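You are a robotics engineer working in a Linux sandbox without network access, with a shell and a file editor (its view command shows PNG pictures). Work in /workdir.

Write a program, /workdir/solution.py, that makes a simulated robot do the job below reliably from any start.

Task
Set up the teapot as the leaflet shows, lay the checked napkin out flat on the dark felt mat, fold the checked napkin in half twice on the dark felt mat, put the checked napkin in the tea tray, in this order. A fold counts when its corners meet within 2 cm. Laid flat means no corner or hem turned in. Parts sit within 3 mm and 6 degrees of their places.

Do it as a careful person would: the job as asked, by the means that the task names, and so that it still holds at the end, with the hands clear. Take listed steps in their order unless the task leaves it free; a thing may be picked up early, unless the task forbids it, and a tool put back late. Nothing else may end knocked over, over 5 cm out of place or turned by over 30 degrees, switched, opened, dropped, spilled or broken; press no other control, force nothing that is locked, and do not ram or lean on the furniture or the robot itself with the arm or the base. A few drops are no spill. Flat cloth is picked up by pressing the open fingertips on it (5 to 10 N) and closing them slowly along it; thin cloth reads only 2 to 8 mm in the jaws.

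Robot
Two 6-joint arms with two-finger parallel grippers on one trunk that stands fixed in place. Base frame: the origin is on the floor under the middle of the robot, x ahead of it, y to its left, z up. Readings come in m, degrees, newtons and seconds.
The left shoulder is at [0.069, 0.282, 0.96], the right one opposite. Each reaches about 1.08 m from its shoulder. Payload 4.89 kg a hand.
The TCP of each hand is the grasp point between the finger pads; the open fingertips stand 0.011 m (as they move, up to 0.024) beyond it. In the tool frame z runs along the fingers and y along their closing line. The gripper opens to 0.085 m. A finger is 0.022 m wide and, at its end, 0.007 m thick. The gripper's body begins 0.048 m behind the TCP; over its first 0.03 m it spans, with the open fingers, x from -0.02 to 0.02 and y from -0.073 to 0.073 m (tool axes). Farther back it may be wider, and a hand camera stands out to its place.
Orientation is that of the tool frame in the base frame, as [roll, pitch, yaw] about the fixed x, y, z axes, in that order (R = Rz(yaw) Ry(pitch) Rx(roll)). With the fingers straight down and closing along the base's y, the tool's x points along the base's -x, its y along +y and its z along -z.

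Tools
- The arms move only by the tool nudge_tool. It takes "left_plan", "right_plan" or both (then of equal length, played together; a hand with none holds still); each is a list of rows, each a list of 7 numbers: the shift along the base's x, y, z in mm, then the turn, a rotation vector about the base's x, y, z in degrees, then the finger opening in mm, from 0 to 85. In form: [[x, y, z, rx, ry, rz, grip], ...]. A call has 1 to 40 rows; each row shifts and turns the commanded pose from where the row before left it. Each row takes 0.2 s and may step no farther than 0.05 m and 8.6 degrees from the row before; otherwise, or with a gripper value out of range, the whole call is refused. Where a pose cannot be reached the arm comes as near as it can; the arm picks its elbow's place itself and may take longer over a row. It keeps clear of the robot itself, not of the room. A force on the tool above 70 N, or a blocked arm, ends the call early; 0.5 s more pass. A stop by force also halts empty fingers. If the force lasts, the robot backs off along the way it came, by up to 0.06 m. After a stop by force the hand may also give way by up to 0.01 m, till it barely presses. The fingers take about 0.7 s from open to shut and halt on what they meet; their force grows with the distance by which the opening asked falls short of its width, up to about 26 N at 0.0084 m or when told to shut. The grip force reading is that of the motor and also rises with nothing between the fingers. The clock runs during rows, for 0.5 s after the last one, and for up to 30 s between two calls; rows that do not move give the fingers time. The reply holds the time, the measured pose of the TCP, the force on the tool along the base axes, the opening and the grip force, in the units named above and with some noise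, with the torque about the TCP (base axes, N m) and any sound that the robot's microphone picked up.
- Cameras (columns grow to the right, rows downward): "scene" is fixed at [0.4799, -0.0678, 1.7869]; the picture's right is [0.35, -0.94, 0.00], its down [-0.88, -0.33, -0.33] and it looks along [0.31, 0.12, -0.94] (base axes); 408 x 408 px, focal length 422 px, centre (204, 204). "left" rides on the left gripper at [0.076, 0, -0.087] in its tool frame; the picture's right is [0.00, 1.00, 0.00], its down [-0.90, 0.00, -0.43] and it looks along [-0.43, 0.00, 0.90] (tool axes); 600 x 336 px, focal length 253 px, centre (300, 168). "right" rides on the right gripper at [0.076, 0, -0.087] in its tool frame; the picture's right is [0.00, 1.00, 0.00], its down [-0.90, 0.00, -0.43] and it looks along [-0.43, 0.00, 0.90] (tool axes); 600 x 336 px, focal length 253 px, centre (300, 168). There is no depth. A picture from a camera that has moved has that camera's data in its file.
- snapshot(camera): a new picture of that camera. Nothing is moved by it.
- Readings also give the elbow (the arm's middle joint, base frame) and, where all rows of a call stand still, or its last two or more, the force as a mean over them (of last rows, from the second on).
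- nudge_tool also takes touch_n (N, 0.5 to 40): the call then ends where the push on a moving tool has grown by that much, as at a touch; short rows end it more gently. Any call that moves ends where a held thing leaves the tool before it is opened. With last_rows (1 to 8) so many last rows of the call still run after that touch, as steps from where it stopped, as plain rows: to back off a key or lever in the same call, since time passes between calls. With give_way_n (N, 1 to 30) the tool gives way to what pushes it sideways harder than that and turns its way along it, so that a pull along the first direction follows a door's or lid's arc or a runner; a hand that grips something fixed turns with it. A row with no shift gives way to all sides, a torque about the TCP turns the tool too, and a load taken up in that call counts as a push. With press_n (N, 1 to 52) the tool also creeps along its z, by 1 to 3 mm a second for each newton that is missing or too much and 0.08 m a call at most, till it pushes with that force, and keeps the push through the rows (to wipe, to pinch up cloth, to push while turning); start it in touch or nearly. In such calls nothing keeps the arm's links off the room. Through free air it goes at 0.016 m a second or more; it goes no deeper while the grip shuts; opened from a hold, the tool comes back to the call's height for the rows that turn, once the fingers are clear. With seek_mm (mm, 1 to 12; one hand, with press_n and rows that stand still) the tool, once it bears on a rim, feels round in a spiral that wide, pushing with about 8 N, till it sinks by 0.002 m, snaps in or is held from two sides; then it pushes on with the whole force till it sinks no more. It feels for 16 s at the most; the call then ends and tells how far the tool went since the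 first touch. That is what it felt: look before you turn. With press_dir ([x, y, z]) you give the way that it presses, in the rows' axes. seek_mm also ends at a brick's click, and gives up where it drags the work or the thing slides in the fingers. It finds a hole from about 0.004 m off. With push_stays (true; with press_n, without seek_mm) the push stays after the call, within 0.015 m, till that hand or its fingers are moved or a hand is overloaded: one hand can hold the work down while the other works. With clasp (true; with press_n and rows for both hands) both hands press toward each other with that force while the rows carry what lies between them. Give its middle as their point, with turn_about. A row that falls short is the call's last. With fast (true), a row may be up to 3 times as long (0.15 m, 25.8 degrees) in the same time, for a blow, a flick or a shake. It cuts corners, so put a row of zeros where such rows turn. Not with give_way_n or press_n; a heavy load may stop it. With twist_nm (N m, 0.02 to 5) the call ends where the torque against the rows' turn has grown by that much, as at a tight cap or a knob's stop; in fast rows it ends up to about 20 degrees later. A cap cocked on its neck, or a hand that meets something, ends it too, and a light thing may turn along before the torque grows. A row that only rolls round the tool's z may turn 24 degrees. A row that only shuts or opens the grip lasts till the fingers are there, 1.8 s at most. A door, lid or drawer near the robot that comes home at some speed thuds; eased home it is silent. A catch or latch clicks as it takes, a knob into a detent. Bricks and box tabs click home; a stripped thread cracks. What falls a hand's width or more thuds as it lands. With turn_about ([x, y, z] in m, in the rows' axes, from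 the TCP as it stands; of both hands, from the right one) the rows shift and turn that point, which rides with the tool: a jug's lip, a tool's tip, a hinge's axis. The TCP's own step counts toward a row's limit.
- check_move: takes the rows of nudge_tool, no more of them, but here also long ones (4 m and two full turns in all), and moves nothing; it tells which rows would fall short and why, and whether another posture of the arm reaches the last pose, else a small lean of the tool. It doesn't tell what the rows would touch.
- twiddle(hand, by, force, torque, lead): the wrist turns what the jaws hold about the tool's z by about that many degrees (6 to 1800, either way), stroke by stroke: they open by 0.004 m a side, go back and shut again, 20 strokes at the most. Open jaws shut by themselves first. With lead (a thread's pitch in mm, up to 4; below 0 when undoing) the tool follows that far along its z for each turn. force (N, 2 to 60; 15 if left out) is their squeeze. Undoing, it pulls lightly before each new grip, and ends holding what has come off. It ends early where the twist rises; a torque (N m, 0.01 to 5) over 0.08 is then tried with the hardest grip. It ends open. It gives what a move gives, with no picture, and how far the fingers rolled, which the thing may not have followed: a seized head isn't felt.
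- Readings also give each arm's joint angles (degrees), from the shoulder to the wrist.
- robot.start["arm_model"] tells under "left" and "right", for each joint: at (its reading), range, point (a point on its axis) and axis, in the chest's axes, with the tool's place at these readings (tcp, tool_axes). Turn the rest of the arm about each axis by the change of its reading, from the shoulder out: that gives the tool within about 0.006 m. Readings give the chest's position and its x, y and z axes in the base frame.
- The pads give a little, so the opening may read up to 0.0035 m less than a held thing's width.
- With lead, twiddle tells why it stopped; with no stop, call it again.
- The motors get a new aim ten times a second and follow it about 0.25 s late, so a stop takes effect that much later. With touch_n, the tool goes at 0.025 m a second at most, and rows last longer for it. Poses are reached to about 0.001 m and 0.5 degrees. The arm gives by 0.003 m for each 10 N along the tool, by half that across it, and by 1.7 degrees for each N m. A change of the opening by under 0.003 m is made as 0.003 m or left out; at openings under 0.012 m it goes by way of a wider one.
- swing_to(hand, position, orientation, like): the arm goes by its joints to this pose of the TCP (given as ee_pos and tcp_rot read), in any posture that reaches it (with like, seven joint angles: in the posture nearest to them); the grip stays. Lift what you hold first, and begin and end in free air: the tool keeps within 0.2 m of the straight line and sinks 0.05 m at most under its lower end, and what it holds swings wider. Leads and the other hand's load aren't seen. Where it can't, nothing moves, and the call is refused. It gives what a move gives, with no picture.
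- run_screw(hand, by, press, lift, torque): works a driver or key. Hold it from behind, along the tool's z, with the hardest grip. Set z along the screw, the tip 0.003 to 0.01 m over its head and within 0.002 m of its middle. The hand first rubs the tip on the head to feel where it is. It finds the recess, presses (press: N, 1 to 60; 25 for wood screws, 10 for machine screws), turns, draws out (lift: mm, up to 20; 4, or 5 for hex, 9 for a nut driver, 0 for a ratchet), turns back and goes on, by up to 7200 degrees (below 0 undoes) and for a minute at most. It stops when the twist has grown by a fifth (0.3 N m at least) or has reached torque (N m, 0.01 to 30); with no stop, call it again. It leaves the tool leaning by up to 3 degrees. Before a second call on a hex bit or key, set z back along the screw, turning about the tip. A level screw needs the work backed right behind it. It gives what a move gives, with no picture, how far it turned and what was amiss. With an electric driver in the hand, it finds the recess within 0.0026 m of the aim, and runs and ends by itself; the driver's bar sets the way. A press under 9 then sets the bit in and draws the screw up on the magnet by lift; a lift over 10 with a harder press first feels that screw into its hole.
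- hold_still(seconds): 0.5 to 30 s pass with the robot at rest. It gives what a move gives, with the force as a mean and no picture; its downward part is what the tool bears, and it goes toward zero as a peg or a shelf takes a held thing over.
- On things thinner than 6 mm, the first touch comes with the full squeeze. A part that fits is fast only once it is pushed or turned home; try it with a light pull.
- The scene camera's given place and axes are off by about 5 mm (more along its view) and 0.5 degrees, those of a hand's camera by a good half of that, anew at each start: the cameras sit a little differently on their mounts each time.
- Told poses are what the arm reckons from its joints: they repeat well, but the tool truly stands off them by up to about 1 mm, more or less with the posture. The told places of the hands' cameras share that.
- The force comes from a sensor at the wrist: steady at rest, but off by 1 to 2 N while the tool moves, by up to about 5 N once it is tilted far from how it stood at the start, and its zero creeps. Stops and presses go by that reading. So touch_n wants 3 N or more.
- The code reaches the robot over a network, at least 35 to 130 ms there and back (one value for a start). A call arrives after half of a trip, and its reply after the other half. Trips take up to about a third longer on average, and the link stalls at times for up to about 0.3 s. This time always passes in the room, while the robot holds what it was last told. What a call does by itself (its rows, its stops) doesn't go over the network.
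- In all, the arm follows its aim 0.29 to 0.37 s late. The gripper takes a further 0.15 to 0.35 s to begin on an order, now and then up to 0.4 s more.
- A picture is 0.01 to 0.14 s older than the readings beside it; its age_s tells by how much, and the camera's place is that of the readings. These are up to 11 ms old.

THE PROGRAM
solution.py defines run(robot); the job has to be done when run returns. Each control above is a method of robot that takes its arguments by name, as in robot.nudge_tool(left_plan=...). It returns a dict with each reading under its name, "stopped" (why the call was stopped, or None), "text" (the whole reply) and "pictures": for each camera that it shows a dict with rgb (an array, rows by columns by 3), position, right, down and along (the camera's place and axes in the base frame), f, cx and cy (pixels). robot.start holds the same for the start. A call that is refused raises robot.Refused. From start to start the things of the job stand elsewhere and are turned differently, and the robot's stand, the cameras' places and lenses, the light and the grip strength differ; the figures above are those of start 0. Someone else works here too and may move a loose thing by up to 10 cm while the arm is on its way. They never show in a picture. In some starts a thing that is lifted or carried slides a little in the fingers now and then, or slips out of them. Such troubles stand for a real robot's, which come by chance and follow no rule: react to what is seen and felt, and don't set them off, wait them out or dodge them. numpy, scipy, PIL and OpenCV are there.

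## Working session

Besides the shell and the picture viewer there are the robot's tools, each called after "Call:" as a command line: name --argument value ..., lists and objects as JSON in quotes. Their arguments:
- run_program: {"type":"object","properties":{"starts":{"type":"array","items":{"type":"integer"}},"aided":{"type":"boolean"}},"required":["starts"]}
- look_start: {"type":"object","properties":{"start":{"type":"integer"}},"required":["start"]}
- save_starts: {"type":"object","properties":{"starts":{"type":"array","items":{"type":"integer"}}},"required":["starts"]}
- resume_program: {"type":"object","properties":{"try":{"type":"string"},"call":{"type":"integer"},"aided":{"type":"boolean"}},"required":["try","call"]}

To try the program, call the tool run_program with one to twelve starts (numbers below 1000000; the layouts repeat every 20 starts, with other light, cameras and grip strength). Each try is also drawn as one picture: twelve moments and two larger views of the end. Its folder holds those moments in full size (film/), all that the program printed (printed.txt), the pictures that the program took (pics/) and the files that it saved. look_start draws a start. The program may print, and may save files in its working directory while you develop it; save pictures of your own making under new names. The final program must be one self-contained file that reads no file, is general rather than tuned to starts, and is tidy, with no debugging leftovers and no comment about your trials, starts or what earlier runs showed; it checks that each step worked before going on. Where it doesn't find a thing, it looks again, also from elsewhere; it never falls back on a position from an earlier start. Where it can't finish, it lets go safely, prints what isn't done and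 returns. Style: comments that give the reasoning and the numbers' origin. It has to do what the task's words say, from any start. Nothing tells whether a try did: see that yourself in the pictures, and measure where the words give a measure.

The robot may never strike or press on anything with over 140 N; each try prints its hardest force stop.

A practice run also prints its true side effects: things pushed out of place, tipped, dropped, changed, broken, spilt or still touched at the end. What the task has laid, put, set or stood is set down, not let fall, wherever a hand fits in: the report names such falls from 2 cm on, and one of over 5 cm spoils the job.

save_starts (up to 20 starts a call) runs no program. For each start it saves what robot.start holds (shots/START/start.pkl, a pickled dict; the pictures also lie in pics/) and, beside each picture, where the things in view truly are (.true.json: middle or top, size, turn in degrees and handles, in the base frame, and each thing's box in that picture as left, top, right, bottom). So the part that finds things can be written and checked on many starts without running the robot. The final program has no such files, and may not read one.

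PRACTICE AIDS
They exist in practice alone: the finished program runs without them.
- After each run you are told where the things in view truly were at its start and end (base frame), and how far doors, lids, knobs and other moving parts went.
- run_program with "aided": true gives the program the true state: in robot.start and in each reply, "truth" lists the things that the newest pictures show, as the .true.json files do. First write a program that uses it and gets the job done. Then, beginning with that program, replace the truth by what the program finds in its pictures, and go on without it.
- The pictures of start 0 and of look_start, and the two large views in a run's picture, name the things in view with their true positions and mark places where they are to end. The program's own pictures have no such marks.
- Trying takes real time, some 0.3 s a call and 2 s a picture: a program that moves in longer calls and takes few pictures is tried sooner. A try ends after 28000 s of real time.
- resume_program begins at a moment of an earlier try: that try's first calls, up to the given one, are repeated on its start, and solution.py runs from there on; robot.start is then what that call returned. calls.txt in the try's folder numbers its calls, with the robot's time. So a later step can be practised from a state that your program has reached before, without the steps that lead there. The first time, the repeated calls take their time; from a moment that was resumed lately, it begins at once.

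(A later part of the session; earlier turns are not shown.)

```bash
cd /workdir/dev; cat p5_sheet.py p7_run.py; sed -n 1,200p p6_napkin.py
```

```text
# ---------------------------------------------------------------- seeing the napkin
# Measured on the napkin lying flat: a 278 mm square with seven stripes each way, 12 mm wide.
# The outer stripes run 14 mm from two neighbouring hems and 25 mm from the other two.

NAPKIN = 278 * MM
PITCH = NAPKIN / 7
MARGINS = (14.3, 25.5)


class Corner:
    """A point of the outline; `inward` halves its angle. `score` (up to 1) tells how well the
    stripes there fit a true corner."""

    def __init__(self, p, inward, score=0.0):
        self.p, self.inward, self.score = p, inward, score

    @property
    def true(self):
        return self.score > 0.75


def corner_patterns(steps):
    """How red a corner is along its two hems, for each pair of margins and small errors in them."""
    def stripes(margin):
        return ramp(np.abs(wrap(steps - margin, PITCH / MM)), 8, 4)

    patterns = []
    for a, b, off_a, off_b in itertools.product(MARGINS, MARGINS, (-2.5, 0, 2.5), (-2.5, 0, 2.5)):
        pattern = np.add.outer(stripes(a + off_a), stripes(b + off_b)).ravel()
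        patterns.append(unit(pattern - pattern.mean()))
    return np.array(patterns)


class Sheet:
    """The napkin in one picture, redrawn in 1 mm cells as seen from straight above."""

    STEPS = np.arange(3, 37, 1.5)
    PATTERNS = corner_patterns(STEPS)

    def __init__(self, view, low, high, z):
        self.view, self.low, self.z = view, np.array(low[:2]), z
        x, y = np.meshgrid(np.arange(low[0], high[0], MM), np.arange(low[1], high[1], MM), indexing="ij")
        self.grid = np.dstack([x, y])
        pixels = view.pixel(np.dstack([x, y, np.full(x.shape, z)]))
        # Tints (red, blue) against the felt: cream (0.06, -0.13), stripe (0.22, -0.14), table
        # (-0.14, -0.18), tray (0.21, -0.35). Glare washes them out, but only the cloth glares in red.
        red, blue = view.tint()
        fit = np.maximum(ramp(red - blue, 0.07, 0.19) * ramp(blue, -0.29, -0.21),
                         ramp(view.smooth[..., 0], 215, 235) * ramp(blue, -0.2, -0.12) * ramp(red, -0.08, -0.03))
        blind = cv2.dilate(view.hidden().astype(np.uint8), np.ones((5, 5)))
        self.blind = view.sample(blind, pixels) > 0
        self.red = np.clip(view.sample(red.astype(np.float32), pixels), 0.06, 0.4)
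        cloth = (view.sample(fit.astype(np.float32), pixels) > 0.5) & ~self.blind
        cloth = ndimage.binary_fill_holes(ndimage.binary_closing(ndimage.binary_opening(cloth), iterations=2))
        labels, count = ndimage.label(cloth)
        # Only the napkin has both cream and deep red in it.
        cream, crossings = (np.bincount(labels[part], minlength=count + 2)[1:] for part in (self.red < 0.12, self.red > 0.3))
        likeness = np.minimum(cream / 10, crossings)
        self.found = likeness.max() > 60
        self.mask = labels == likeness.argmax() + 1
        if self.found:
            line = max(cv2.findContours(self.mask.astype(np.uint8), cv2.RETR_EXTERNAL, cv2.CHAIN_APPROX_NONE)[0], key=len)
            run = np.r_[0, np.cumsum(np.linalg.norm(np.diff(line[:, 0], axis=0), axis=1))]
            cells = line[np.searchsorted(run, np.arange(run[-1])), 0, ::-1]  # one for each millimetre
            self.outline = self.sharpened(ndimage.gaussian_filter1d(self.points(cells), 1.0, axis=0, mode="wrap"))
            self.middle = self.points(np.argwhere(self.mask)).mean(0)
            self.share = cv2.contourArea(self.outline[:, :2].astype(np.float32)) / NAPKIN ** 2
            unseen = ndimage.binary_dilation(np.pad(self.blind[1:-1, 1:-1], 1, constant_values=True), iterations=3)
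            self.cut = unseen[tuple(cells.T)]

    def points(self, cells):
        return np.c_[self.low + cells * MM, np.full(len(cells), self.z)]

    def sharpened(self, line):
        """Blur spreads the bright cloth's tint by a pixel or two; its edge is where the colour changes fastest."""
        outward = unit(np.cross(np.roll(line, -4, 0) - np.roll(line, 4, 0), UP))
        outward *= np.sign(((line - line.mean(0)) * outward).sum())
        steps = np.arange(-6, 3.1, 0.5) * MM
        colours = self.view.sample(self.view.smooth, self.view.pixel(line[:, None] + steps[:, None] * outward[:, None]))
        slope = ndimage.uniform_filter1d(np.linalg.norm(colours[:, 4:] - colours[:, :-4], axis=2), 7, axis=0, mode="wrap")
        return line + ndimage.uniform_filter1d(steps[2:-2][slope.argmax(1)], 7, mode="wrap")[:, None] * outward

    def values(self, image, points):
        return ndimage.map_coordinates(image.astype(np.float32), ((points[..., :2] - self.low) / MM).T, order=1).T

    def hems_meet(self, index, start, end):
        """Where the outline would come to a point if it ran on as it does from `start` to `end` mm
        before and after this index, and the two hems' directions from there."""
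        sides = [self.outline.take(index + way * np.arange(start, end), axis=0, mode="wrap") for way in (-1, 1)]
        hems = [unit(side[-4:].mean(0) - side[:4].mean(0)) for side in sides]
        back_to_tip = np.linalg.lstsq(np.c_[hems[0], -hems[1]], sides[1].mean(0) - sides[0].mean(0), rcond=None)[0]
        return sides[0].mean(0) + back_to_tip[0] * hems[0], hems

    def tip(self, corner):
        """Where this corner of an open napkin ends, if it lies flat. The hems are followed from
        the middle of what may be a blunt end."""
        reach = self.outline @ toward(self.squared().yaw + 45 + 90 * np.floor((heading(corner.p - self.middle) - self.squared().yaw) / 90))
        end = self.outline[reach > reach.max() - 8 * MM].mean(0)
        return self.hems_meet(np.linalg.norm(self.outline - end, axis=1).argmin(), 42, 95)[0]

    def bluntness(self, corner):
        """How much of the tip is missing there."""
        tip = self.tip(corner)
        return max(((tip - self.outline) @ unit(tip - self.middle)).min(), 0)

    def pointed(self):
        """Whether an open napkin shows all four tips. Blur and curl take up to 8 mm off one; seen
        from the robot's side, a far tip that stands up seems 2 mm longer than a near one."""
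        return all(self.bluntness(corner) < most * MM for corner, most in zip(self.square(), (8.5, 8.5, 6.5, 6.5)))

    def corner(self, index):
        """The outline at this index, taken for a corner."""
        point = self.outline[index]
        near = np.argwhere(self.mask & (np.linalg.norm(self.grid - point[:2], axis=2) < 35 * MM))
        best = Corner(point, unit(self.points(near).mean(0) - point))
        for length in (16, 28):  # a hem may soon vanish under another layer
            tip, hems = self.hems_meet(index, 4, length)
            if abs(hems[0] @ hems[1]) > 0.45:
                continue
            patch = tip + MM * (self.STEPS[:, None, None] * hems[0] + self.STEPS[None, :, None] * hems[1])
            red = (self.values(self.red, patch) * self.values(self.mask, patch)).ravel()
            score = (self.PATTERNS @ unit(red - red.mean())).max() - 20 * max(apart(tip, point) - 3 * MM, 0)
            if score > max(best.score, 0.5):
                best = Corner(tip, unit(hems[0] + hems[1]), score)
        return best

    def corners(self):
        """The outline's sharp outward bends, the likeliest true corner first."""
        back, ahead = (unit(np.roll(self.outline, way, 0) - self.outline) for way in (18, -18))
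        sharp = (back * ahead).sum(1)
        peaks = (sharp == ndimage.maximum_filter1d(sharp, 21, mode="wrap")) & (sharp > -0.7)
        peaks &= self.values(self.mask, self.outline + 4 * MM * unit(back + ahead)) > 0.5
        peaks &= ~ndimage.maximum_filter1d(self.cut, 25, mode="wrap")
        return sorted(map(self.corner, np.flatnonzero(peaks)), key=lambda corner: -corner.score)

    def extreme(self, measure):
        """The corner at which `measure`, one value for each point of the outline, is greatest."""
        blunt = self.corner(int(measure.argmax()))
        return max([blunt, *(corner for corner in self.corners() if apart(corner.p, blunt.p) < 15 * MM)],
                   key=lambda corner: corner.score)

    def square(self):
        """The four corners of a napkin that lies more or less open: near left, near right, far left, far right."""
        return [self.extreme(self.outline @ toward(self.squared().yaw + turn)) for turn in (135, -135, 45, -45)]

    def box(self):
        """The tightest rectangle round the outline: its frame, with x along the shorter side,
        and its half sides."""
        middle, sides, angle = cv2.minAreaRect((self.outline[:, :2] / MM).astype(np.float32))
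        return upright(at(np.array(middle) * MM, self.z), angle + 90 * (sides[0] > sides[1])), np.sort(sides) * MM / 2

    def squared(self):
        """That rectangle's frame with x along the side that points most nearly ahead."""
        frame = self.box()[0]
        return upright(frame.p, wrap(frame.yaw, 90))

    def stripes(self, origin, yaw):
        """How far from `origin` the stripes run, toward `yaw` and to the left of that, give or take
        whole pitches; and how clear they are there: 0.33 to 0.37 on smooth cloth."""
        steps = np.arange(10, 86, 1.5) * MM
        grid = np.stack(np.meshgrid(steps, steps, 0, indexing="ij"), -1)[:, :, 0]
        window = np.sqrt(np.outer(*[np.hanning(len(steps))] * 2))
        waves = []
        for turn in range(-12, 13, 2):
            red = self.values(self.red, upright(origin, yaw + turn).out(grid))
            red = (red - np.average(red, weights=window)) * window
            waves.append([red.sum(1), red.sum(0)] @ np.exp(2j * np.pi * steps / PITCH) / np.linalg.norm(red) / len(steps))
        best = max(waves, key=lambda wave: np.abs(wave).sum())
        return np.angle(best) / (2 * np.pi) * PITCH % PITCH, np.abs(best).min()

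    def margins(self):
        """How far the outer stripes of an open napkin run from its right and from its far hem."""
        frame = upright(self.middle, self.squared().yaw + 90)
        found = self.stripes(frame.out((-1.5 * PITCH, -1.5 * PITCH, 0)), frame.yaw)[0]  # two pitches in from that corner
        note("margins", found / MM)
        return np.where(found < np.mean(MARGINS) * MM, *MARGINS) * MM

    def set_back(self, hem, margin):
        """How far the top layer ends short of the outline near this frame, whose x points inward."""
        x, y, _ = hem.into(self.outline).T
        edge = np.median(x[(np.abs(x) < 0.05) & (np.abs(y) < 0.03)])
        found = self.stripes(hem.out((edge, -0.048, 0)), hem.yaw)[0][0]
        return (found - margin + 8 * MM) % PITCH - 8 * MM

    def shortfall(self, outward, margins):
        """How far the top layer of a twice folded napkin ends short of the others at the corner
        that points about `outward`: square to the last fold, and along it. Cream does not show
        on cream, so it goes by the stripes."""
        yaw = outward + wrap(self.box()[0].yaw - outward + 45, 90)
        reach = self.outline @ toward(yaw)
        near = self.outline[reach > reach.max() - 0.025]
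        tip = at(sum(way * (near @ way).max() for way in (toward(yaw - 45), toward(yaw + 45))), self.z)
        found, clearness = self.stripes(tip, yaw + 135)
        short = (found - margins + 8 * MM) % PITCH - 8 * MM
        note("short", short / MM, clearness)
        return np.maximum(short, 0) if clearness > 0.24 else np.full(2, PITCH)


# ---------------------------------------------------------------- the job

def let_go_safely(table):
    """Lowers what a hand still holds until it is borne, opens the jaws and takes the hands away."""
    for hand in table.rig.hands:
        if hand.opening > hand.grip + 1:  # the jaws stand on something
            hand.go(hand.pose.raised(min(TABLE + 0.01 - tips(hand)[2], 0)), speed=0.025, touch_n=4)
            hand.set_grip(hand.opening + 12)
            hand.go(backed(hand.pose, 0.06), speed=0.05)
    if MAT in table.place:
        table.park()


def run(robot):
    table = Table(Rig(robot))
    to_do = ["set up the teapot", "lay the napkin flat, fold it twice and put it in the tray"]
    try:
        table.survey()
        TeaSet(table).set_up()
        to_do.pop(0)
        Napkin(table).finish()
        table.park()
    except Exception as trouble:  # a refused call too: the hands must not stay as they are
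        print(f"Not done: {'; '.join(to_do)} ({trouble})")
        let_go_safely(table)


# ---------------------------------------------------------------- handling the napkin

class Setback(Exception):
    """The napkin got away or does not lie as it should; it is put down and looked at anew."""


# Pinches at a corner, tried in turn: (opening in mm, distance from the tip, push in N).
BITES = (42, 34 * MM, 7), (50, 44 * MM, 9), (46, 36 * MM, 10)
GIVE = 0.5 * MM  # of arm and felt under a push of 3 N
DEEP_BITES = (42, 60 * MM, 7), (48, 64 * MM, 9), (42, 45 * MM, 10)  # the fingers touch only the top layer
PATIENCE = 1650  # s; a whole attempt takes about 400, so five are begun
MEET = 13.5 * MM  # of the 20 mm allowed, the rest goes to tips that curl or stand up


def tips(hand):
    return hand.pose.out((0, 0, tip_reach(hand.opening)))


def tilted(pose, degrees, yaw):
    """A shut tool's pose swung about its fingertips, so that they point `degrees` more toward `yaw`."""
    tip = pose.out((0, 0, tip_reach(0)))
    R = turned(-degrees * toward(yaw + 90)) @ pose.R
    return Pose(tip - tip_reach(0) * R[:, 2], R)


class Napkin:
    """Flattens, folds and stows the napkin.

    A grip on cloth bears under 3 N, so nothing is pulled taut by force: the hands keep to
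    distances that the cloth is known to span.
    """

    def __init__(self, table):
        self.table, self.rig = table, table.rig
        self.left, self.right = self.hands = table.rig.hands
        self.mat = table.place[MAT]
        # Which way the open side of the first fold faces, so that both hands reach for both folds.
        self.slant = 49 - 68 * self.mat.p[1]
        self.margins = None    # of the stripes at the corner that ends on top
        self.stubborn = False  # whether stroking has failed to open it
        self.balked = False    # whether its likeliest corner could not be pinched as it lies

    # -- looking

    def sheet(self, view, middle, radius, hand=None):
        low = np.maximum(middle[:2] - radius, (self.table.front, -np.inf))
        high = np.minimum(middle[:2] + radius, (self.mat.p[0] + (MAT_HALF + 70) * MM, np.inf))
        return Sheet(view, low, high, self.table.ground(middle, hand) + 2 * MM)

    def find(self):
        """Where the napkin lies, from the scene camera or else from the hands' cameras."""
        self.table.park()
        sheet = self.sheet(self.table.scene(), self.mat.p, 0.75)
        for aside in (0, 0.35, -0.3):
            if not sheet.found:
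                sheet = self.look(self.mat.p + (0, aside, 0))
        if not sheet.found:
            raise Stuck("the napkin is not to be seen")
        return sheet.middle

    def look(self, middle, height=0.44, hand=None):
        """The napkin from above; the fingers leave 0.8 times the camera's height free."""
        def pose(lean):
            eye = at(middle, self.mat.p[2] + height) - height * np.tan(np.radians(16 + lean)) * toward(0)
            return tool(eye - tool((0, 0, 0), 0, lean).out(CAMERA.p), 0, lean)

        if hand is None:
            hand = max(self.hands, key=lambda hand: hand.slack(pose(0)))
            self.table.park(*(other for other in self.hands if other is not hand))
        hand.grip = OPEN
        self.table.travel(hand, reachable(hand, map(pose, (-8, 0, 10, 20))))
        hand.set_grip(OPEN)
        sheet = self.sheet(hand.view(), middle, 0.35, hand)
        seen("look", sheet)
        return sheet

    def see(self, middle, height=0.44, hand=None):
        sheet = self.look(middle, height, hand)
        if not sheet.found:
            raise Setback("the napkin is not where it was")
        return sheet

    def feel(self, hand):
        """Takes the felt's height by touch: the pictures give it only to within 4 mm."""
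        point = self.mat.p + (-0.09, -0.02, 0)
        pose = self.on_cloth(hand, point, 0, heading(point - hand.base), 0)
        hand.grip = 0
        self.table.travel(hand, pose.raised(0.04))
        hand.go(pose.raised(7 * MM), speed=0.08, rest=1)
        self.press([hand], 12)
        note("feel", hand.name, self.table.level[hand] / MM, tips(hand)[2] / MM, hand.force, hand.opening)
        self.table.level[hand] = tips(hand)[2] + GIVE
        hand.go(pose.raised(0.06), speed=0.1)
        self.table.park(hand)

    # -- gripping

    def press(self, hands, rows):
        self.rig.nudge({hand: [[0] * 6 + [hand.grip]] * rows for hand in hands}, press_n=3, press_dir=[0, 0, -1])

    def holds(self, hand):
        """Empty jaws read 0, a pinched single layer about 2 mm."""
        return hand.grip == 0 and hand.opening > 1.0

    def on_cloth(self, hand, point, span, yaw, lean):
        """The pose with the fingertips round `point` and their lowest edge on what the cloth lies on."""
        return tips_at(at(point, self.table.ground(point, hand) + 11 * MM * abs(np.sin(np.radians(lean)))), span, yaw, lean)

    def lower(self, poses):
        """Brings the fingertips to 4 mm over their places, from where press_n takes over."""
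        self.rig.go({hand: [pose.raised(max(hand.pose.p[2] - pose.p[2], 0.05)), pose.raised(0.04)]
                     for hand, pose in poses.items()})
        for _ in range(2):  # the first move ends up to 1 mm off
            self.rig.go({hand: [pose.raised(4 * MM)] for hand, pose in poses.items()}, speed=0.08, rest=1)

    def pinch_pose(self, hand, point, yaw, span):
        """The most upright pose with the open fingertips round `point` that the hand reaches, or None."""
        azimuth = heading(point - hand.base) + 10 * hand.side
        yaw = azimuth + np.clip(wrap(yaw - azimuth), -150, 150)  # the wrist's stop
        away = 1 if abs(yaw - azimuth) < 90 else -1
        for lean in range(0, 31, 5):
            pose = self.on_cloth(hand, point, span, yaw, away * lean)
            if hand.reaches(pose, pose.raised(0.08)) and \
                    self.table.clearance(pose.out(gripper_points(span)), self.table.posts()) > 3 * MM:
                return pose
        return None

    def pinch(self, poses, span, press=7.0, still=None):
        """Presses the open fingertips on the cloth and closes them along it.

        `still` gives for a hand the direction of the finger that is to stay where it is. The
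        last 17 mm are closed lifted: fingers that rub on the felt never reach their full squeeze.
        """
        self.rig.set_grips({hand: span for hand in poses})
        self.lower(poses)
        widths = np.linspace(span, 17, int((span - 17) / 4) + 1)
        plans = {}
        for hand, pose in poses.items():
            drift = unit(at(pose.R[:, 1], 0)) * np.sign(pose.R[:, 1] @ still[hand]) * np.linalg.norm(still[hand]) if still else np.zeros(3)
            plans[hand] = [[0] * 6 + [span]] * 5 + [[*drift * (widths[0] - widths[1]) / 2, 0, 0, 0, width]
                                                    for width in widths[1:]] + [[0] * 6 + [17]] * 3
            hand.grip = 0
        self.rig.nudge(plans, press_n=press, press_dir=[0, 0, -1])
        self.rig.nudge({hand: [[0, 0, 4, 0, 0, 0, 17], [0] * 6 + [17]] for hand in poses})
        return self.shut(*poses)

    def unpinch(self, hand, span):
        """A pinch played backward: it spreads the ridge out again."""
        self.rig.nudge({hand: [[0] * 7] * 5 + [[0] * 6 + [width] for width in (*range(13, span, 4), span, span)]},
                       press_n=4, press_dir=[0, 0, -1])
        hand.grip = span
        hand.go(backed(hand.pose, 0.06), speed=0.1)

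    def shut(self, *hands):
        """Tells whether each hand has cloth in its jaws."""
        for _ in range(2):  # the jaws may start late, and a call ends early when one hand comes up empty
            self.rig.nudge({hand: [[0] * 7] * 2 for hand in hands})
        note("shut", [(hand.name, round(hand.opening, 1), self.rig.reading[hand.name + "_gripper_force"]) for hand in hands])
        return all(map(self.holds, hands))

    def take_corner(self, hand, corner, bites, slack=None):
        """Pinches a corner into a ridge along its diagonal, after a look from close by. Returns the
        corner and how far inside it the hand holds.

        `slack` points along a hem that the other hand holds: the finger on that side stays put.
        That corner lies on another, and only the upper one is wanted: two read over 2.6 mm.
        A bite that reads under 1.55 mm does not bear the napkin's weight for long.
        """
        for span, inset, press in bites:
            pose = self.pinch_pose(hand, corner.p + inset * corner.inward, heading(corner.inward), span)
            if pose is None:
                break
            hand.set_grip(OPEN)
            self.table.travel(hand, pose.raised(0.08))
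            sheet = self.sheet(hand.view(), corner.p, 0.12, hand)
            seen("close", sheet)
            near = [other for other in sheet.corners() if apart(other.p, corner.p) < 0.03] if sheet.found else []
            if near:
                corner = max(near, key=lambda other: other.score - apart(other.p, corner.p) / 0.03)
            elif sheet.values(sheet.mask, (corner.p + inset * corner.inward)[None])[0] < 0.5:
                break
            pose = self.pinch_pose(hand, corner.p + inset * corner.inward, heading(corner.inward), span) or pose
            if self.pinch({hand: pose}, span, press, None if slack is None else {hand: unit(slack)}) \
                    and hand.opening > 1.55 and (slack is None or hand.opening < 2.6):
                return corner, inset
            self.let_go(hand)
        raise Setback("a corner could not be pinched up")

    def carry(self, paths, speed=0.12, **how):
        """Moves the hands that hold the napkin, and makes sure that they still do."""
        for hand, path in paths.items():
            if not hand.reaches(*path, spare=0):
                note("REACH", hand.name, [round(hand.slack(p), 3) for p in path])
        stopped = self.rig.go(paths, speed=speed, rest=1, **how)
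        if stopped or not all(self.holds(hand) for hand in paths):
            note("lost", stopped, [hand.opening for hand in self.hands])
            raise Setback("the napkin slipped")
```

```bash
cd /workdir/dev; sed -n 200,665p p6_napkin.py
```

```text
    def let_go(self, *hands, opening=40):
        self.rig.nudge({hand: [[0] * 6 + [width] for width in (*range(14, opening, 7), opening, opening)] for hand in hands})
        for hand in hands:
            hand.grip = opening
        self.rig.go({hand: [backed(hand.pose, 0.06)] for hand in hands}, speed=0.08)

    def put_down(self):
        """Sets down whatever the hands still hold, over the mat's left half, and lets go."""
        holding = [hand for hand in self.hands if self.holds(hand)]
        idle = [hand for hand in self.hands if hand not in holding]
        if idle:
            self.let_go(*idle)
            self.table.park(*idle)
        for hand in holding if len(holding) == 1 and tips(holding[0])[2] > self.mat.p[2] + 0.03 else ():
            low = tips_at(at(self.mat.p + (-0.08, 0.06, 0), self.table.level[hand] + 0.02), 0, yaw_and_swing(hand.pose)[0])
            hand.go(low.moved(0.04 * toward(0)).raised(max(hand.pose.p[2] - low.p[2], 0.2)), low, speed=0.12)
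        if len(holding) == 2:
            self.rig.go({hand: [hand.pose.raised(min(0, self.mat.p[2] + 0.02 - tips(hand)[2]))] for hand in holding}, speed=0.08)
        if holding:
            self.let_go(*holding)

    # -- laying it flat

    def drag(self, poses, shifts, press):
        """Presses the fingertips on the cloth and draws them along, all hands in step. The pads
        grip the cloth better than what lies under it does, so it goes along until it is taut."""
        self.lower(poses)
        count = int(max(np.linalg.norm(shift) for shift in shifts.values()) / (8 * MM)) + 4
        rest = {hand: [[0] * 6 + [hand.grip]] for hand in poses}
        self.rig.nudge({hand: rest[hand] * 5 + [[*at(shift, 0) / MM / count, 0, 0, 0, hand.grip]] * count + rest[hand]
                        for hand, shift in shifts.items()}, press_n=press, press_dir=[0, 0, -1])
        self.rig.go({hand: [hand.pose.raised(0.05)] for hand in poses}, speed=0.1)

    def along(self, hand, line):
        """The most upright poses of the shut fingertips at the two ends of a line on the cloth."""
        for lean in range(0, 46, 5):
            start, end = (self.on_cloth(hand, point, 0, heading(line[1] - hand.base), lean) for point in line)
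            if hand.reaches(start, end, start.raised(0.05), end.raised(0.05)):
                break
        return start, end

    def stroke(self, lines):
        """Draws the shut fingertips along each hand's line."""
        for hand in lines:
            hand.grip = 0
        self.drag({hand: self.along(hand, line)[0] for hand, line in lines.items()},
                  {hand: end - start for hand, (start, end) in lines.items()}, 4)

    def sweep(self, sheet, corners, way):
        """Each hand brushes outward over its near (-1) or far (1) corner, 4 mm above the felt, and
        then presses on it. That lays back a tip that is turned in or stands up.

        Tips crease about 14 mm in. Upright fingertips iron that out by covering it; the far ones
        lean and bear on their near edge alone, so they press on the tip itself.
        """
        paths = {}
        for hand, corner in zip(self.hands, corners):
            tip = sheet.tip(corner)
            inward = unit(sheet.middle - tip)
            if way > 0:
                tip = tip + 9 * MM * unit(at(tip - hand.base, 0))
            line = tip + 38 * MM * inward, tip + (3 if way > 0 else 12) * MM * inward
            paths[hand] = [pose.raised(4 * MM) for pose in self.along(hand, line)]
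            hand.grip = 0
        self.lower({hand: start for hand, (start, _) in paths.items()})
        self.rig.go(paths, speed=0.025, rest=1)
        self.press(paths, 9)
        self.rig.go({hand: [end.raised(0.05)] for hand, (_, end) in paths.items()}, speed=0.1)

    def is_open(self, sheet):
        """A full square on the mat; a turned-in hem leaves a gap between the outline and its corners."""
        corners = sheet.square()
        ring = (np.array([corners[k].p[:2] for k in (0, 1, 3, 2)]) / MM).astype(np.float32)
        gap = max(cv2.pointPolygonTest(ring, tuple(point), True) for point in sheet.outline[::3, :2] / MM) * MM
        inside = np.abs(self.mat.into(sheet.outline)[:, :2]).max() < MAT_HALF * MM
        note("flat?", sheet.share, gap, inside, [int(100 * c.score) for c in corners], [int(sheet.bluntness(c) / MM) for c in corners], sheet.cut.sum())
        return sheet.share > 0.955 and gap < 13 * MM and inside

    def flatten(self):
        sheet = self.see(self.find())
        if sheet.share < 0.9 or self.stubborn:
            self.stubborn = False
            self.take_hem(sheet)
            self.lay()
            sheet = self.see(self.mat.p)
        swept = False
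        # Each stroke has to open it further, else it only presses creases into what is folded.
        for way, least in zip((-1, 1) * 4, (0.55, 0.7, 0.88, 0.92, 0.93, 0.94, 0.95, 0.95)):
            if sheet.share < least:
                break
            # A tip that stands up hardly shows from above, so all four are brushed once in any case.
            if self.is_open(sheet) and not (swept and sheet.pointed()):
                corners, swept = sheet.square(), True
                self.sweep(sheet, corners[:2], -1)
                self.sweep(sheet, corners[2:], 1)
                sheet = self.see(sheet.middle)
                if max(map(sheet.bluntness, sheet.square())) > 20 * MM:
                    break  # that much is turned under, and strokes only take it along
            if self.is_open(sheet) and sheet.pointed():
                return sheet
            sheet = self.see(self.smooth(sheet, way))
        self.stubborn = True
        raise Setback("it does not come out flat")

    def smooth(self, sheet, way):
        """Draws the near (-1) or the far (1) corners out to where those of a flat napkin would be.
        What trails comes out smooth; a hem that is turned under unrolls by half of the way drawn."""
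        corners = sheet.square()
        near, far = corners[:2], corners[2:]
        if max(way * (corner.p - self.mat.p)[0] for corner in (far if way > 0 else near)) > NAPKIN / 2 + 0.018:
            way = -way  # there is no room on the mat that way, and pushing would pleat it
        led = far if way > 0 else near
        across = sum(left.p - right.p for left, right in (near, far))
        along = sum(b.p - a.p for a, b in zip(near, far))
        yaw = np.clip((heading(along) + heading(across) - 90) / 2, -4, 4)
        extent = np.ptp(sheet.outline @ toward(yaw))
        lack = max(NAPKIN - min(extent, *(apart(a.p, b.p) for a, b in zip(near, far))), 0)
        hem = np.mean([corner.p for corner in led], axis=0)
        middle = hem + way * (2 * lack + 0.012 - NAPKIN / 2) * toward(yaw) - self.mat.p
        frame = upright(at(self.mat.p + np.clip(middle, (-0.026, -0.018, 0), (0.022, 0.018, 0)), sheet.z), yaw)
        lines = {}
        for hand, corner in zip(self.hands, led):
            # A tip that is turned in would keep a crease where it is pressed.
            deeper = 0 if corner.true else 0.018 * unit(sheet.middle - corner.p)
            start = corner.p + 0.024 * unit(corner.inward + unit(sheet.middle - corner.p))
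            goal = frame.out((way * (NAPKIN / 2 - 0.017), hand.side * (NAPKIN / 2 - 0.016), 0))
            lines[hand] = start + deeper, goal + deeper
        note("smooth", way, yaw, lack, frame.p, [b - a for a, b in lines.values()])
        self.stroke(lines)
        return frame.p

    def gets_at(self, hand, corner):
        return self.pinch_pose(hand, corner.p + 0.034 * corner.inward, heading(corner.inward), 42) is not None

    def farthest(self, hand, near, *held):
        """Looks round `near` for the corner that lies farthest from the held points."""
        sheet = self.see(near, 0.34, hand)
        return sheet.extreme(np.min([np.linalg.norm((sheet.outline - point)[:, :2], axis=1) for point in held], axis=0))

    def take_hem(self, sheet):
        """Gets two neighbouring corners of a crumpled napkin into the hands.

        Drawn out by one corner it makes a kite, whose tail is the opposite corner. Hung from
        both it makes a triangle, whose tip is a neighbour of each.
        """
        left, right = self.hands
        corners = [corner for corner in sheet.corners() if self.gets_at(left, corner)]
        if not corners or self.balked or self.table.ground(sheet.middle) > self.table.ground(self.mat.p):
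            self.fetch(sheet)
        if sheet.share > 0.9:
            # Open but for a creased corner. If its clockwise neighbour is taken first (or else the
            # corner itself), it trails in the end and is drawn open over the table's edge.
            ring = [sheet.square()[k] for k in (0, 2, 3, 1)]
            worst = int(np.argmax([sheet.bluntness(corner) for corner in ring]))
            tail, bites = ring[worst - 3] if self.gets_at(left, ring[worst - 3]) else ring[worst], BITES
        elif sheet.share > 0.9 * 4 * np.prod(sheet.box()[1]) / NAPKIN ** 2 and sheet.share < 0.6:
            # Still neatly folded, and both folds leave loose corners ahead on the left.
            tail, bites = max(corners, key=lambda corner: corner.p @ toward(70)), DEEP_BITES
        else:
            # What sticks out farthest is more often a corner than a fold.
            tail, bites = max(corners, key=lambda corner: corner.score + apart(corner.p, sheet.middle) / 0.3), BITES
        for _ in range(5):
            self.table.park(right)
            self.balked = True
            _, inset = self.take_corner(left, tail, bites)
            self.balked = False
            self.draw_out()
            head = tips(left)
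            tail, bites = self.farthest(right, head - 0.29 * toward(90), head), BITES
            note("kite", apart(tail.p, head), inset, tail.score)
            # From one corner the kite is 33 to 38 cm long, from two corners or a hem 31 cm at the
            # most. Its tail is a corner all the same, so that is the one to try next.
            if apart(tail.p, head) + inset > 0.32:
                break
            self.let_go(left)
        else:
            raise Setback("what was taken for a corner was none")
        self.carry({left: [left.pose.moved(-0.02 * toward(90))]})
        tail, other = self.take_corner(right, tail, BITES)
        # The tips hang 18 cm down. They touch at a flat angle and trail for as far again; else
        # the lower one stays turned under, and pinching the upper one creases it for good.
        self.hang(0, min(apart(tail.p, head) + 0.02, np.sqrt(2) * NAPKIN - inset - 0.012) - other, 0.02,
                  [(-0.05, 0.23, 10), (0.17, 0.21, 30)], [(0.165, 0.187, 30), (0.01, 0.147, 25), (-0.13, 0.035, 5), (-0.175, 0.012, 0)])
        ends = tips(left), tips(right)
        self.let_go(left)
        tip = self.farthest(left, np.mean(ends, axis=0) + 0.13 * toward(0), *ends)
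        note("tip", apart(tip.p, ends[1]), apart(tip.p, ends[0]), tip.score)
        if apart(tip.p, ends[1]) < 0.19:
            raise Setback("it did not open into a triangle")
        self.carry({right: [right.pose.moved(0.015 * unit(at(tip.p - ends[1], 0)))]})
        self.take_corner(left, tip, BITES[1:] * 2, ends[1] - tip.p)

    def fetch(self, sheet):
        """Lifts the napkin by its middle, to be put down on the mat where the left hand gets at it."""
        self.balked = False
        inner = ndimage.distance_transform_edt(sheet.mask)
        point = sheet.points(np.argwhere(inner == inner.max()))[0]
        for hand in self.right, self.left:
            pose = self.pinch_pose(hand, point, heading(point - hand.base), 55)
            if pose:
                self.table.park(*(other for other in self.hands if other is not hand))
                self.table.travel(hand, pose.raised(0.08))
                if self.pinch({hand: pose}, 55):
                    self.carry({hand: [hand.pose.moved((-0.05, 0, 0.25))]})
                raise Setback("no corner was to be had as it lay")
        raise Stuck("no hand reaches the napkin")

    def draw_out(self):
        """Hangs the napkin from the left hand and lays it along the table's front, its head to the left."""
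        hand = self.left

        def pose(y, height, tilt):
            point = (self.table.front + 0.13, hand.base[1] + y, self.table.level[hand] + height)
            return tips_at(point, 0, -90, tilt)

        start, top = hand.pose, pose(-0.52, 0.4, 28)
        middle = between(start, pose(-0.3, 0.4, 0), [0.6])[0].raised(0.15)
        middle = reachable(hand, (middle.moved(back * unit(at(hand.base - middle.p, 0))) for back in np.arange(0, 0.2, 0.02)))
        self.carry({hand: [start.raised(0.08), middle, top]})
        # Down at 35 degrees: any steeper, and the tail gets turned under as it meets the table.
        self.carry({hand: [pose(-0.5, 0.36, 28), pose(-0.36, 0.27, 20), pose(-0.01, 0.015, 20)]})

    def hang(self, splay, spacing, aside, *legs):
        """Lifts the napkin with both hands and takes it through the stops of `legs`: x from the
        mat's middle, height, and how far the fingers tilt away from the robot at the least.

        splay: by how much the pinched ridges point toward the robot rather than at each other.
        """
        def pose(hand, x, height, least):
            point = at(self.mat.p + (x, aside + hand.side * spacing / 2, 0), self.table.level[hand] + height)
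            return reachable(hand, (tilted(tips_at(point, 0, -hand.side * (90 + splay)), tilt, 0) for tilt in range(least, 70, 5)))

        inward = unit(at(tips(self.right) - tips(self.left), 0)) * 0.008
        self.carry({hand: [hand.pose.moved(hand.side * inward + 0.06 * UP)] for hand in self.hands}, speed=0.08)
        for leg in legs:
            self.carry({hand: [pose(hand, *stop) for stop in leg] for hand in self.hands})
            snap("hang", "scene")

    def lay(self):
        """Lets the napkin hang down in front of the table and draws it up over the edge, so that
        nothing can get turned under. With the fingers nearly level the pinched ridges point down,
        and it hangs open."""
        self.hang(45, min(apart(tips(self.left), tips(self.right)) + 0.01, 0.21), 0, [(-0.1, 0.2, 30), (-0.17, 0.31, 65), (-0.26, 0.3, 65)],
                  [(-0.26, 0.14, 60), (-0.13, 0.09, 55), (-0.02, 0.055, 45), (0.08, 0.03, 35), (0.12, 0.012, 25)])
        self.let_go(*self.hands, opening=22)

    # -- folding

    def drape(self, middle, yaw):
        """Lifts the ridge that the hands hold, so that the two halves hang against each other, and
        lays them round `middle`, trailing toward `yaw`."""
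        ends = [tips(hand) for hand in self.hands]
        bar = upright(np.mean(ends, axis=0), heading(ends[0] - ends[1]) - 90)
        holds = {hand: bar.inverse() @ hand.pose.raised(bar.p[2] - end[2]) for hand, end in zip(self.hands, ends)}

        def pose(hand, place, x, height, least):
            frame = upright(at(place.p, self.table.level[hand]), place.yaw)
            return reachable(hand, (frame @ Pose((x, 0, height), turned([0, -tilt, 0])) @ holds[hand]
                                    for tilt in range(least, 61, 5)))

        def through(place, *stops):
            self.carry({hand: [pose(hand, place, *stop) for stop in stops] for hand in self.hands}, speed=0.1)

        through(bar, (0, 0.06, 0))
        through(upright((bar.p + middle) / 2, (bar.yaw + yaw) / 2), (0.02, 0.16, 15))
        through(upright(middle, yaw), (0.125, 0.135, 40))
        snap("drape", "scene")
        # The hems hang 11 to 12.5 cm down. They meet the felt sliding, or a curled tip would get turned under.
        through(upright(middle, yaw), (0.12, 0.127, 40), (0.06, 0.11, 42), (-0.025, 0.025, 50), (-0.05, 0.01, 50))
        self.slip_out(*self.hands)

    def slip_out(self, *hands):
        """The lower fingers lie under the fold: they stay down while the jaws open, then slide out."""
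        for hand in hands:
            hand.grip = 16
        self.rig.go({hand: [hand.pose.raised(6 * MM)] for hand in hands}, rest=4)
        self.rig.go({hand: [backed(hand.pose, 0.04)] for hand in hands}, speed=0.05)
        self.rig.go({hand: [hand.pose.raised(0.07)] for hand in hands})

    def folded(self, middle, height, width, length, play):
        """Looks at the folded napkin. Its outline shows 3 mm larger than it is; layers that are
        off by d widen it by d / 2 or more."""
        sheet = self.look(middle, height)
        if not sheet.found or sheet.cut.any():
            sheet = self.see(self.find())
        frame, half = sheet.box()
        note("folded?", half * 2, sheet.share, frame.yaw, frame.p)
        if np.any(np.abs(2 * half - (width, length) - 3 * MM) > play) or sheet.share < 0.91 * length * width / NAPKIN ** 2:
            raise Setback("the corners do not meet")
        return sheet

    def quartered(self, middle):
        """A fold that bulges up shows wider than it is, so the outline is judged leniently."""
        return self.folded(middle, 0.29, NAPKIN / 2, NAPKIN / 2, 18 * MM)

    def fold_once(self, sheet):
        """Pinches the middles of the side hems. The fold is laid aslant, so that the hands can
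        stand side by side along the next one."""
        self.margins = sheet.margins()
        corners = np.array([corner.p for corner in sheet.square()])
        ends = (corners[:2] + corners[2:]) / 2
        poses = {hand: self.pinch_pose(hand, end + 0.018 * unit(other - end), heading(other - end), 45)
                 for hand, end, other in zip(self.hands, ends, ends[::-1])}
        if not all(poses.values()):
            self.stubborn = True
            raise Setback("a hem lies out of reach")
        for hand, pose in poses.items():
            self.table.travel(hand, pose.raised(0.1))
        if not self.pinch(poses, 45):
            raise Setback("a hem could not be pinched up")
        middle = self.mat.p + (-0.02, 0.02 - 0.05 * self.mat.p[1], 0)
        self.drape(middle, self.slant)
        sheet = self.folded(middle, 0.36, NAPKIN / 2, NAPKIN, 9 * MM)
        if not all(sheet.extreme(sheet.outline @ toward(self.slant + turn)).score for turn in (45, -45)):
            raise Setback("a corner has turned in")
        return sheet

    def on_edge(self, hand, point, yaw, span, lean, inset):
        """The pose that puts the fingertips' lowest edge `inset` inside the napkin's edge near
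        `point`, after a look from close by."""
        edge = upright(point, yaw)
        pose = self.on_cloth(hand, edge.out((inset + 11 * MM * np.cos(np.radians(lean)), 0, 0)), span, yaw, lean)
        hand.set_grip(OPEN)
        self.table.travel(hand, reachable(hand, (tilted(backed(pose, 0.03), tilt, 0) for tilt in range(0, 21, 5))))
        close = self.sheet(hand.view(), point, 0.06, hand)
        seen("close", close)
        x, y, _ = edge.into(close.outline).T if close.found else np.zeros((3, 0))
        under = (np.abs(x) < 0.018) & (np.abs(np.abs(y) - span * MM / 2) < 0.006)
        if not under.any():
            raise Setback("the napkin is not where it was")
        note("edge", hand.name, np.percentile(x[under], [0, 50, 100]) / MM)
        return pose.moved(np.median(x[under]) * edge.R[:, 0])

    def slide_top(self, point, yaw, span, distance):
        """Fingertips on top move only the top layer; it lags them by 1 to 4 mm."""
        hand = self.right
        pose = self.pinch_pose(hand, point, yaw, span)
        if pose is None:
            raise Setback("the fold lies out of reach")
        self.table.park(self.left)
        hand.set_grip(span)
        self.table.travel(hand, pose.raised(0.05))
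        self.drag({hand: pose.raised(2 * MM)}, {hand: distance * toward(yaw)}, 3)

    def bare_hem(self, sheet):
        """Draws the top layer back until 5.5 mm of the lower hem show, which its stripes tell.
        Returns the middles of the fold and of that hem."""
        for _ in range(4):
            frame, half = sheet.box()
            across = frame.R[:, 0] * np.sign(frame.R[:, 0] @ toward(self.slant))
            fold, hem = frame.p - half[0] * across, frame.p + half[0] * across
            bare = sheet.set_back(upright(hem, heading(-across)), self.margins[1])
            note("bare", bare / MM)
            if bare > 5.5 * MM:
                return fold, hem
            self.slide_top(fold + 0.035 * across, heading(across), 70, -max(9 * MM - bare, 6 * MM))
            sheet = self.see(sheet.middle, 0.36)
        raise Setback("the top layer does not slide")

    def fold_twice(self, sheet):
        """The left fingertips bear on the lower hem, and the top layer rides along. At the right
        hand the lower layer follows by the first fold."""
        left, right = self.hands
        fold, hem = self.bare_hem(sheet)
        across = unit(hem - fold)
        # The first fold kinks in the upper half and takes cloth from it; 5 mm more on that side make up for it.
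        bite = fold + 5 * MM * np.cross(UP, across), heading(across), 48, 10, 4.5 * MM
        self.pinch({right: self.on_edge(right, *bite), left: self.on_edge(left, hem, heading(-across), 48, 17, 2 * MM)}, 48)
        snap("f2", "left", "right")
        # Both hems read over 2.2 mm. A miss there shifts the layers, so only the fold is tried again:
        # a ridge that reads under 1.8 mm lies at the pads' very end.
        for _ in range(2):
            if left.opening > 2.2 and right.opening < 1.8:
                self.unpinch(right, 48)
                self.pinch({right: self.on_edge(right, *bite)}, 48)
        if left.opening < 2.2 or right.opening < 1.4:
            raise Setback("the two layers could not be pinched up together")
        # The nearer to the robot's middle line, the better both hands reach.
        middle = self.mat.p - (0, 0.045 + 0.3 * self.mat.p[1], 0)
        self.drape(middle, 0)
        return self.quartered(middle)

    # -- into the tray

    def nip(self, sheet, depth):
        """Turns the fold's edge up between the jaws, which so hold all four layers as they lie.

        The near finger runs along the felt until it is `depth` past the edge. The far one stays
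        6 mm up: if it bore on the fold, that would lie flat and pass under the near one.
        """
        hand, frame = self.right, sheet.squared()
        x, y, _ = frame.into(sheet.outline).T
        edge = x[np.abs(y - 0.02) < 0.012].min()  # toward the loose corners, where the layers can shift
        pose = tips_at(at(frame.out((edge + 0.01, 0.02, 0)), self.table.level[hand] + 5 * MM), 32, frame.yaw - 90, 0, 11)
        self.table.park(self.left)
        hand.set_grip(32)
        self.table.travel(hand, pose.raised(0.05))
        hand.go(pose.raised(4 * MM), speed=0.08, rest=1)
        self.press([hand], 6)
        step = ((depth - 0.01) / MM * frame.R[:, 0] - 0.8 * UP) / 5
        self.rig.nudge({hand: [[*step, 0, 0, 0, width] for width in np.linspace(32, 13, 6)[1:]] + [[0] * 6 + [13]]})
        snap("nip", "right")
        hand.set_grip(0)
        self.rig.nudge({hand: [[0, 0, 3, 0, 0, 0, 0]]})  # on the felt, empty jaws may stall as if they held it
        return self.shut(hand) and 2.6 < hand.opening < 8  # less is the outer layer alone, more is a jam

    def trailing(self, origin, x, y, height, yaw):
        """The right hand's pose as it draws the napkin by its fold, which trails toward `yaw`."""
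        return tips_at(at(origin + (x, y, 0), self.table.level[self.right] + height), 0, yaw - 90, 0, 40)

    def take_fold(self, sheet):
        """A slack top layer would be drawn into the jaws and fall short, so it is first stroked
        tight round the fold. The other hand's camera then tells whether it has stayed."""
        hand, depth, stroked, thin = self.right, 15 * MM, False, 0
        for _ in range(10):
            ahead, aside = sheet.shortfall(45, self.margins)
            # Drawing it along takes out 4 mm at the most. An outer layer that keeps coming up alone
            # is slack at the fold, so it falls short underneath, where no camera sees it.
            if aside > MEET + 4 * MM or thin == 2:
                break
            # A layer that overshoots hides the others, so one that is nearly flush is left alone.
            stroked = ahead > (7 if stroked else 2.5) * MM
            if stroked:
                self.slide_top(sheet.squared().out((0.025, 0, 0)), sheet.squared().yaw, 60, ahead + 5 * MM)
            elif self.nip(sheet, depth):
                self.carry({hand: [self.trailing(tips(hand), -0.027, 0, 0.01, 0)]}, speed=0.04)
                ahead, aside = self.see(sheet.middle, 0.29, self.left).shortfall(45, self.margins)
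                self.table.park(self.left)
                if ahead < 9 * MM and np.hypot(ahead, aside) < MEET:
                    return
                self.slip_out(hand)
            else:
                thin += self.holds(hand)
                depth += 2 * MM * (not self.holds(hand))
                self.let_go(hand, opening=20)
            sheet = self.quartered(sheet.middle)
        raise Setback("the folded napkin could not be taken up with its corners together")

    def stow(self, sheet):
        """Draws the napkin round and over the tray's rim by its fold. The loose corners trail all
        the way, so none gets turned under."""
        self.take_fold(sheet)
        hand, tray = self.right, self.table.place[TRAY].p
        start = tips(hand)
        room = np.clip(start[0] - self.table.front - 0.06, 0, 0.04)
        self.carry({hand: [self.trailing(start, -room / 2, -0.01, 0.017, 8), self.trailing(start, -room, -0.06, 0.023, 35),
                           self.trailing(tray, -0.105, 0.15, 0.043, 75)]}, speed=0.06)
        snap("stow", "right")
        self.carry({hand: [self.trailing(tray, -0.09, 0.03, 0.038, 90), self.trailing(tray, -0.085, -0.025, 0.028, 92),
                           self.trailing(tray, -0.085, -0.052, 0.012, 92)]}, speed=0.06)
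        self.slip_out(hand)
        if np.hypot(*self.quartered(tray + (-0.07, 0, 0)).shortfall(135, self.margins)) > MEET:
            raise Setback("the top layer falls short")

    def finish(self):
        for hand in self.hands:
            self.feel(hand)
        give_up = self.rig.reading["time_s"] + PATIENCE
        while self.rig.reading["time_s"] < give_up:
            try:
                return self.stow(self.fold_twice(self.fold_once(self.flatten())))
            except Setback as setback:
                print("starting on the napkin again:", setback)
                self.put_down()
        raise Stuck("no attempt at the napkin came out right")
```

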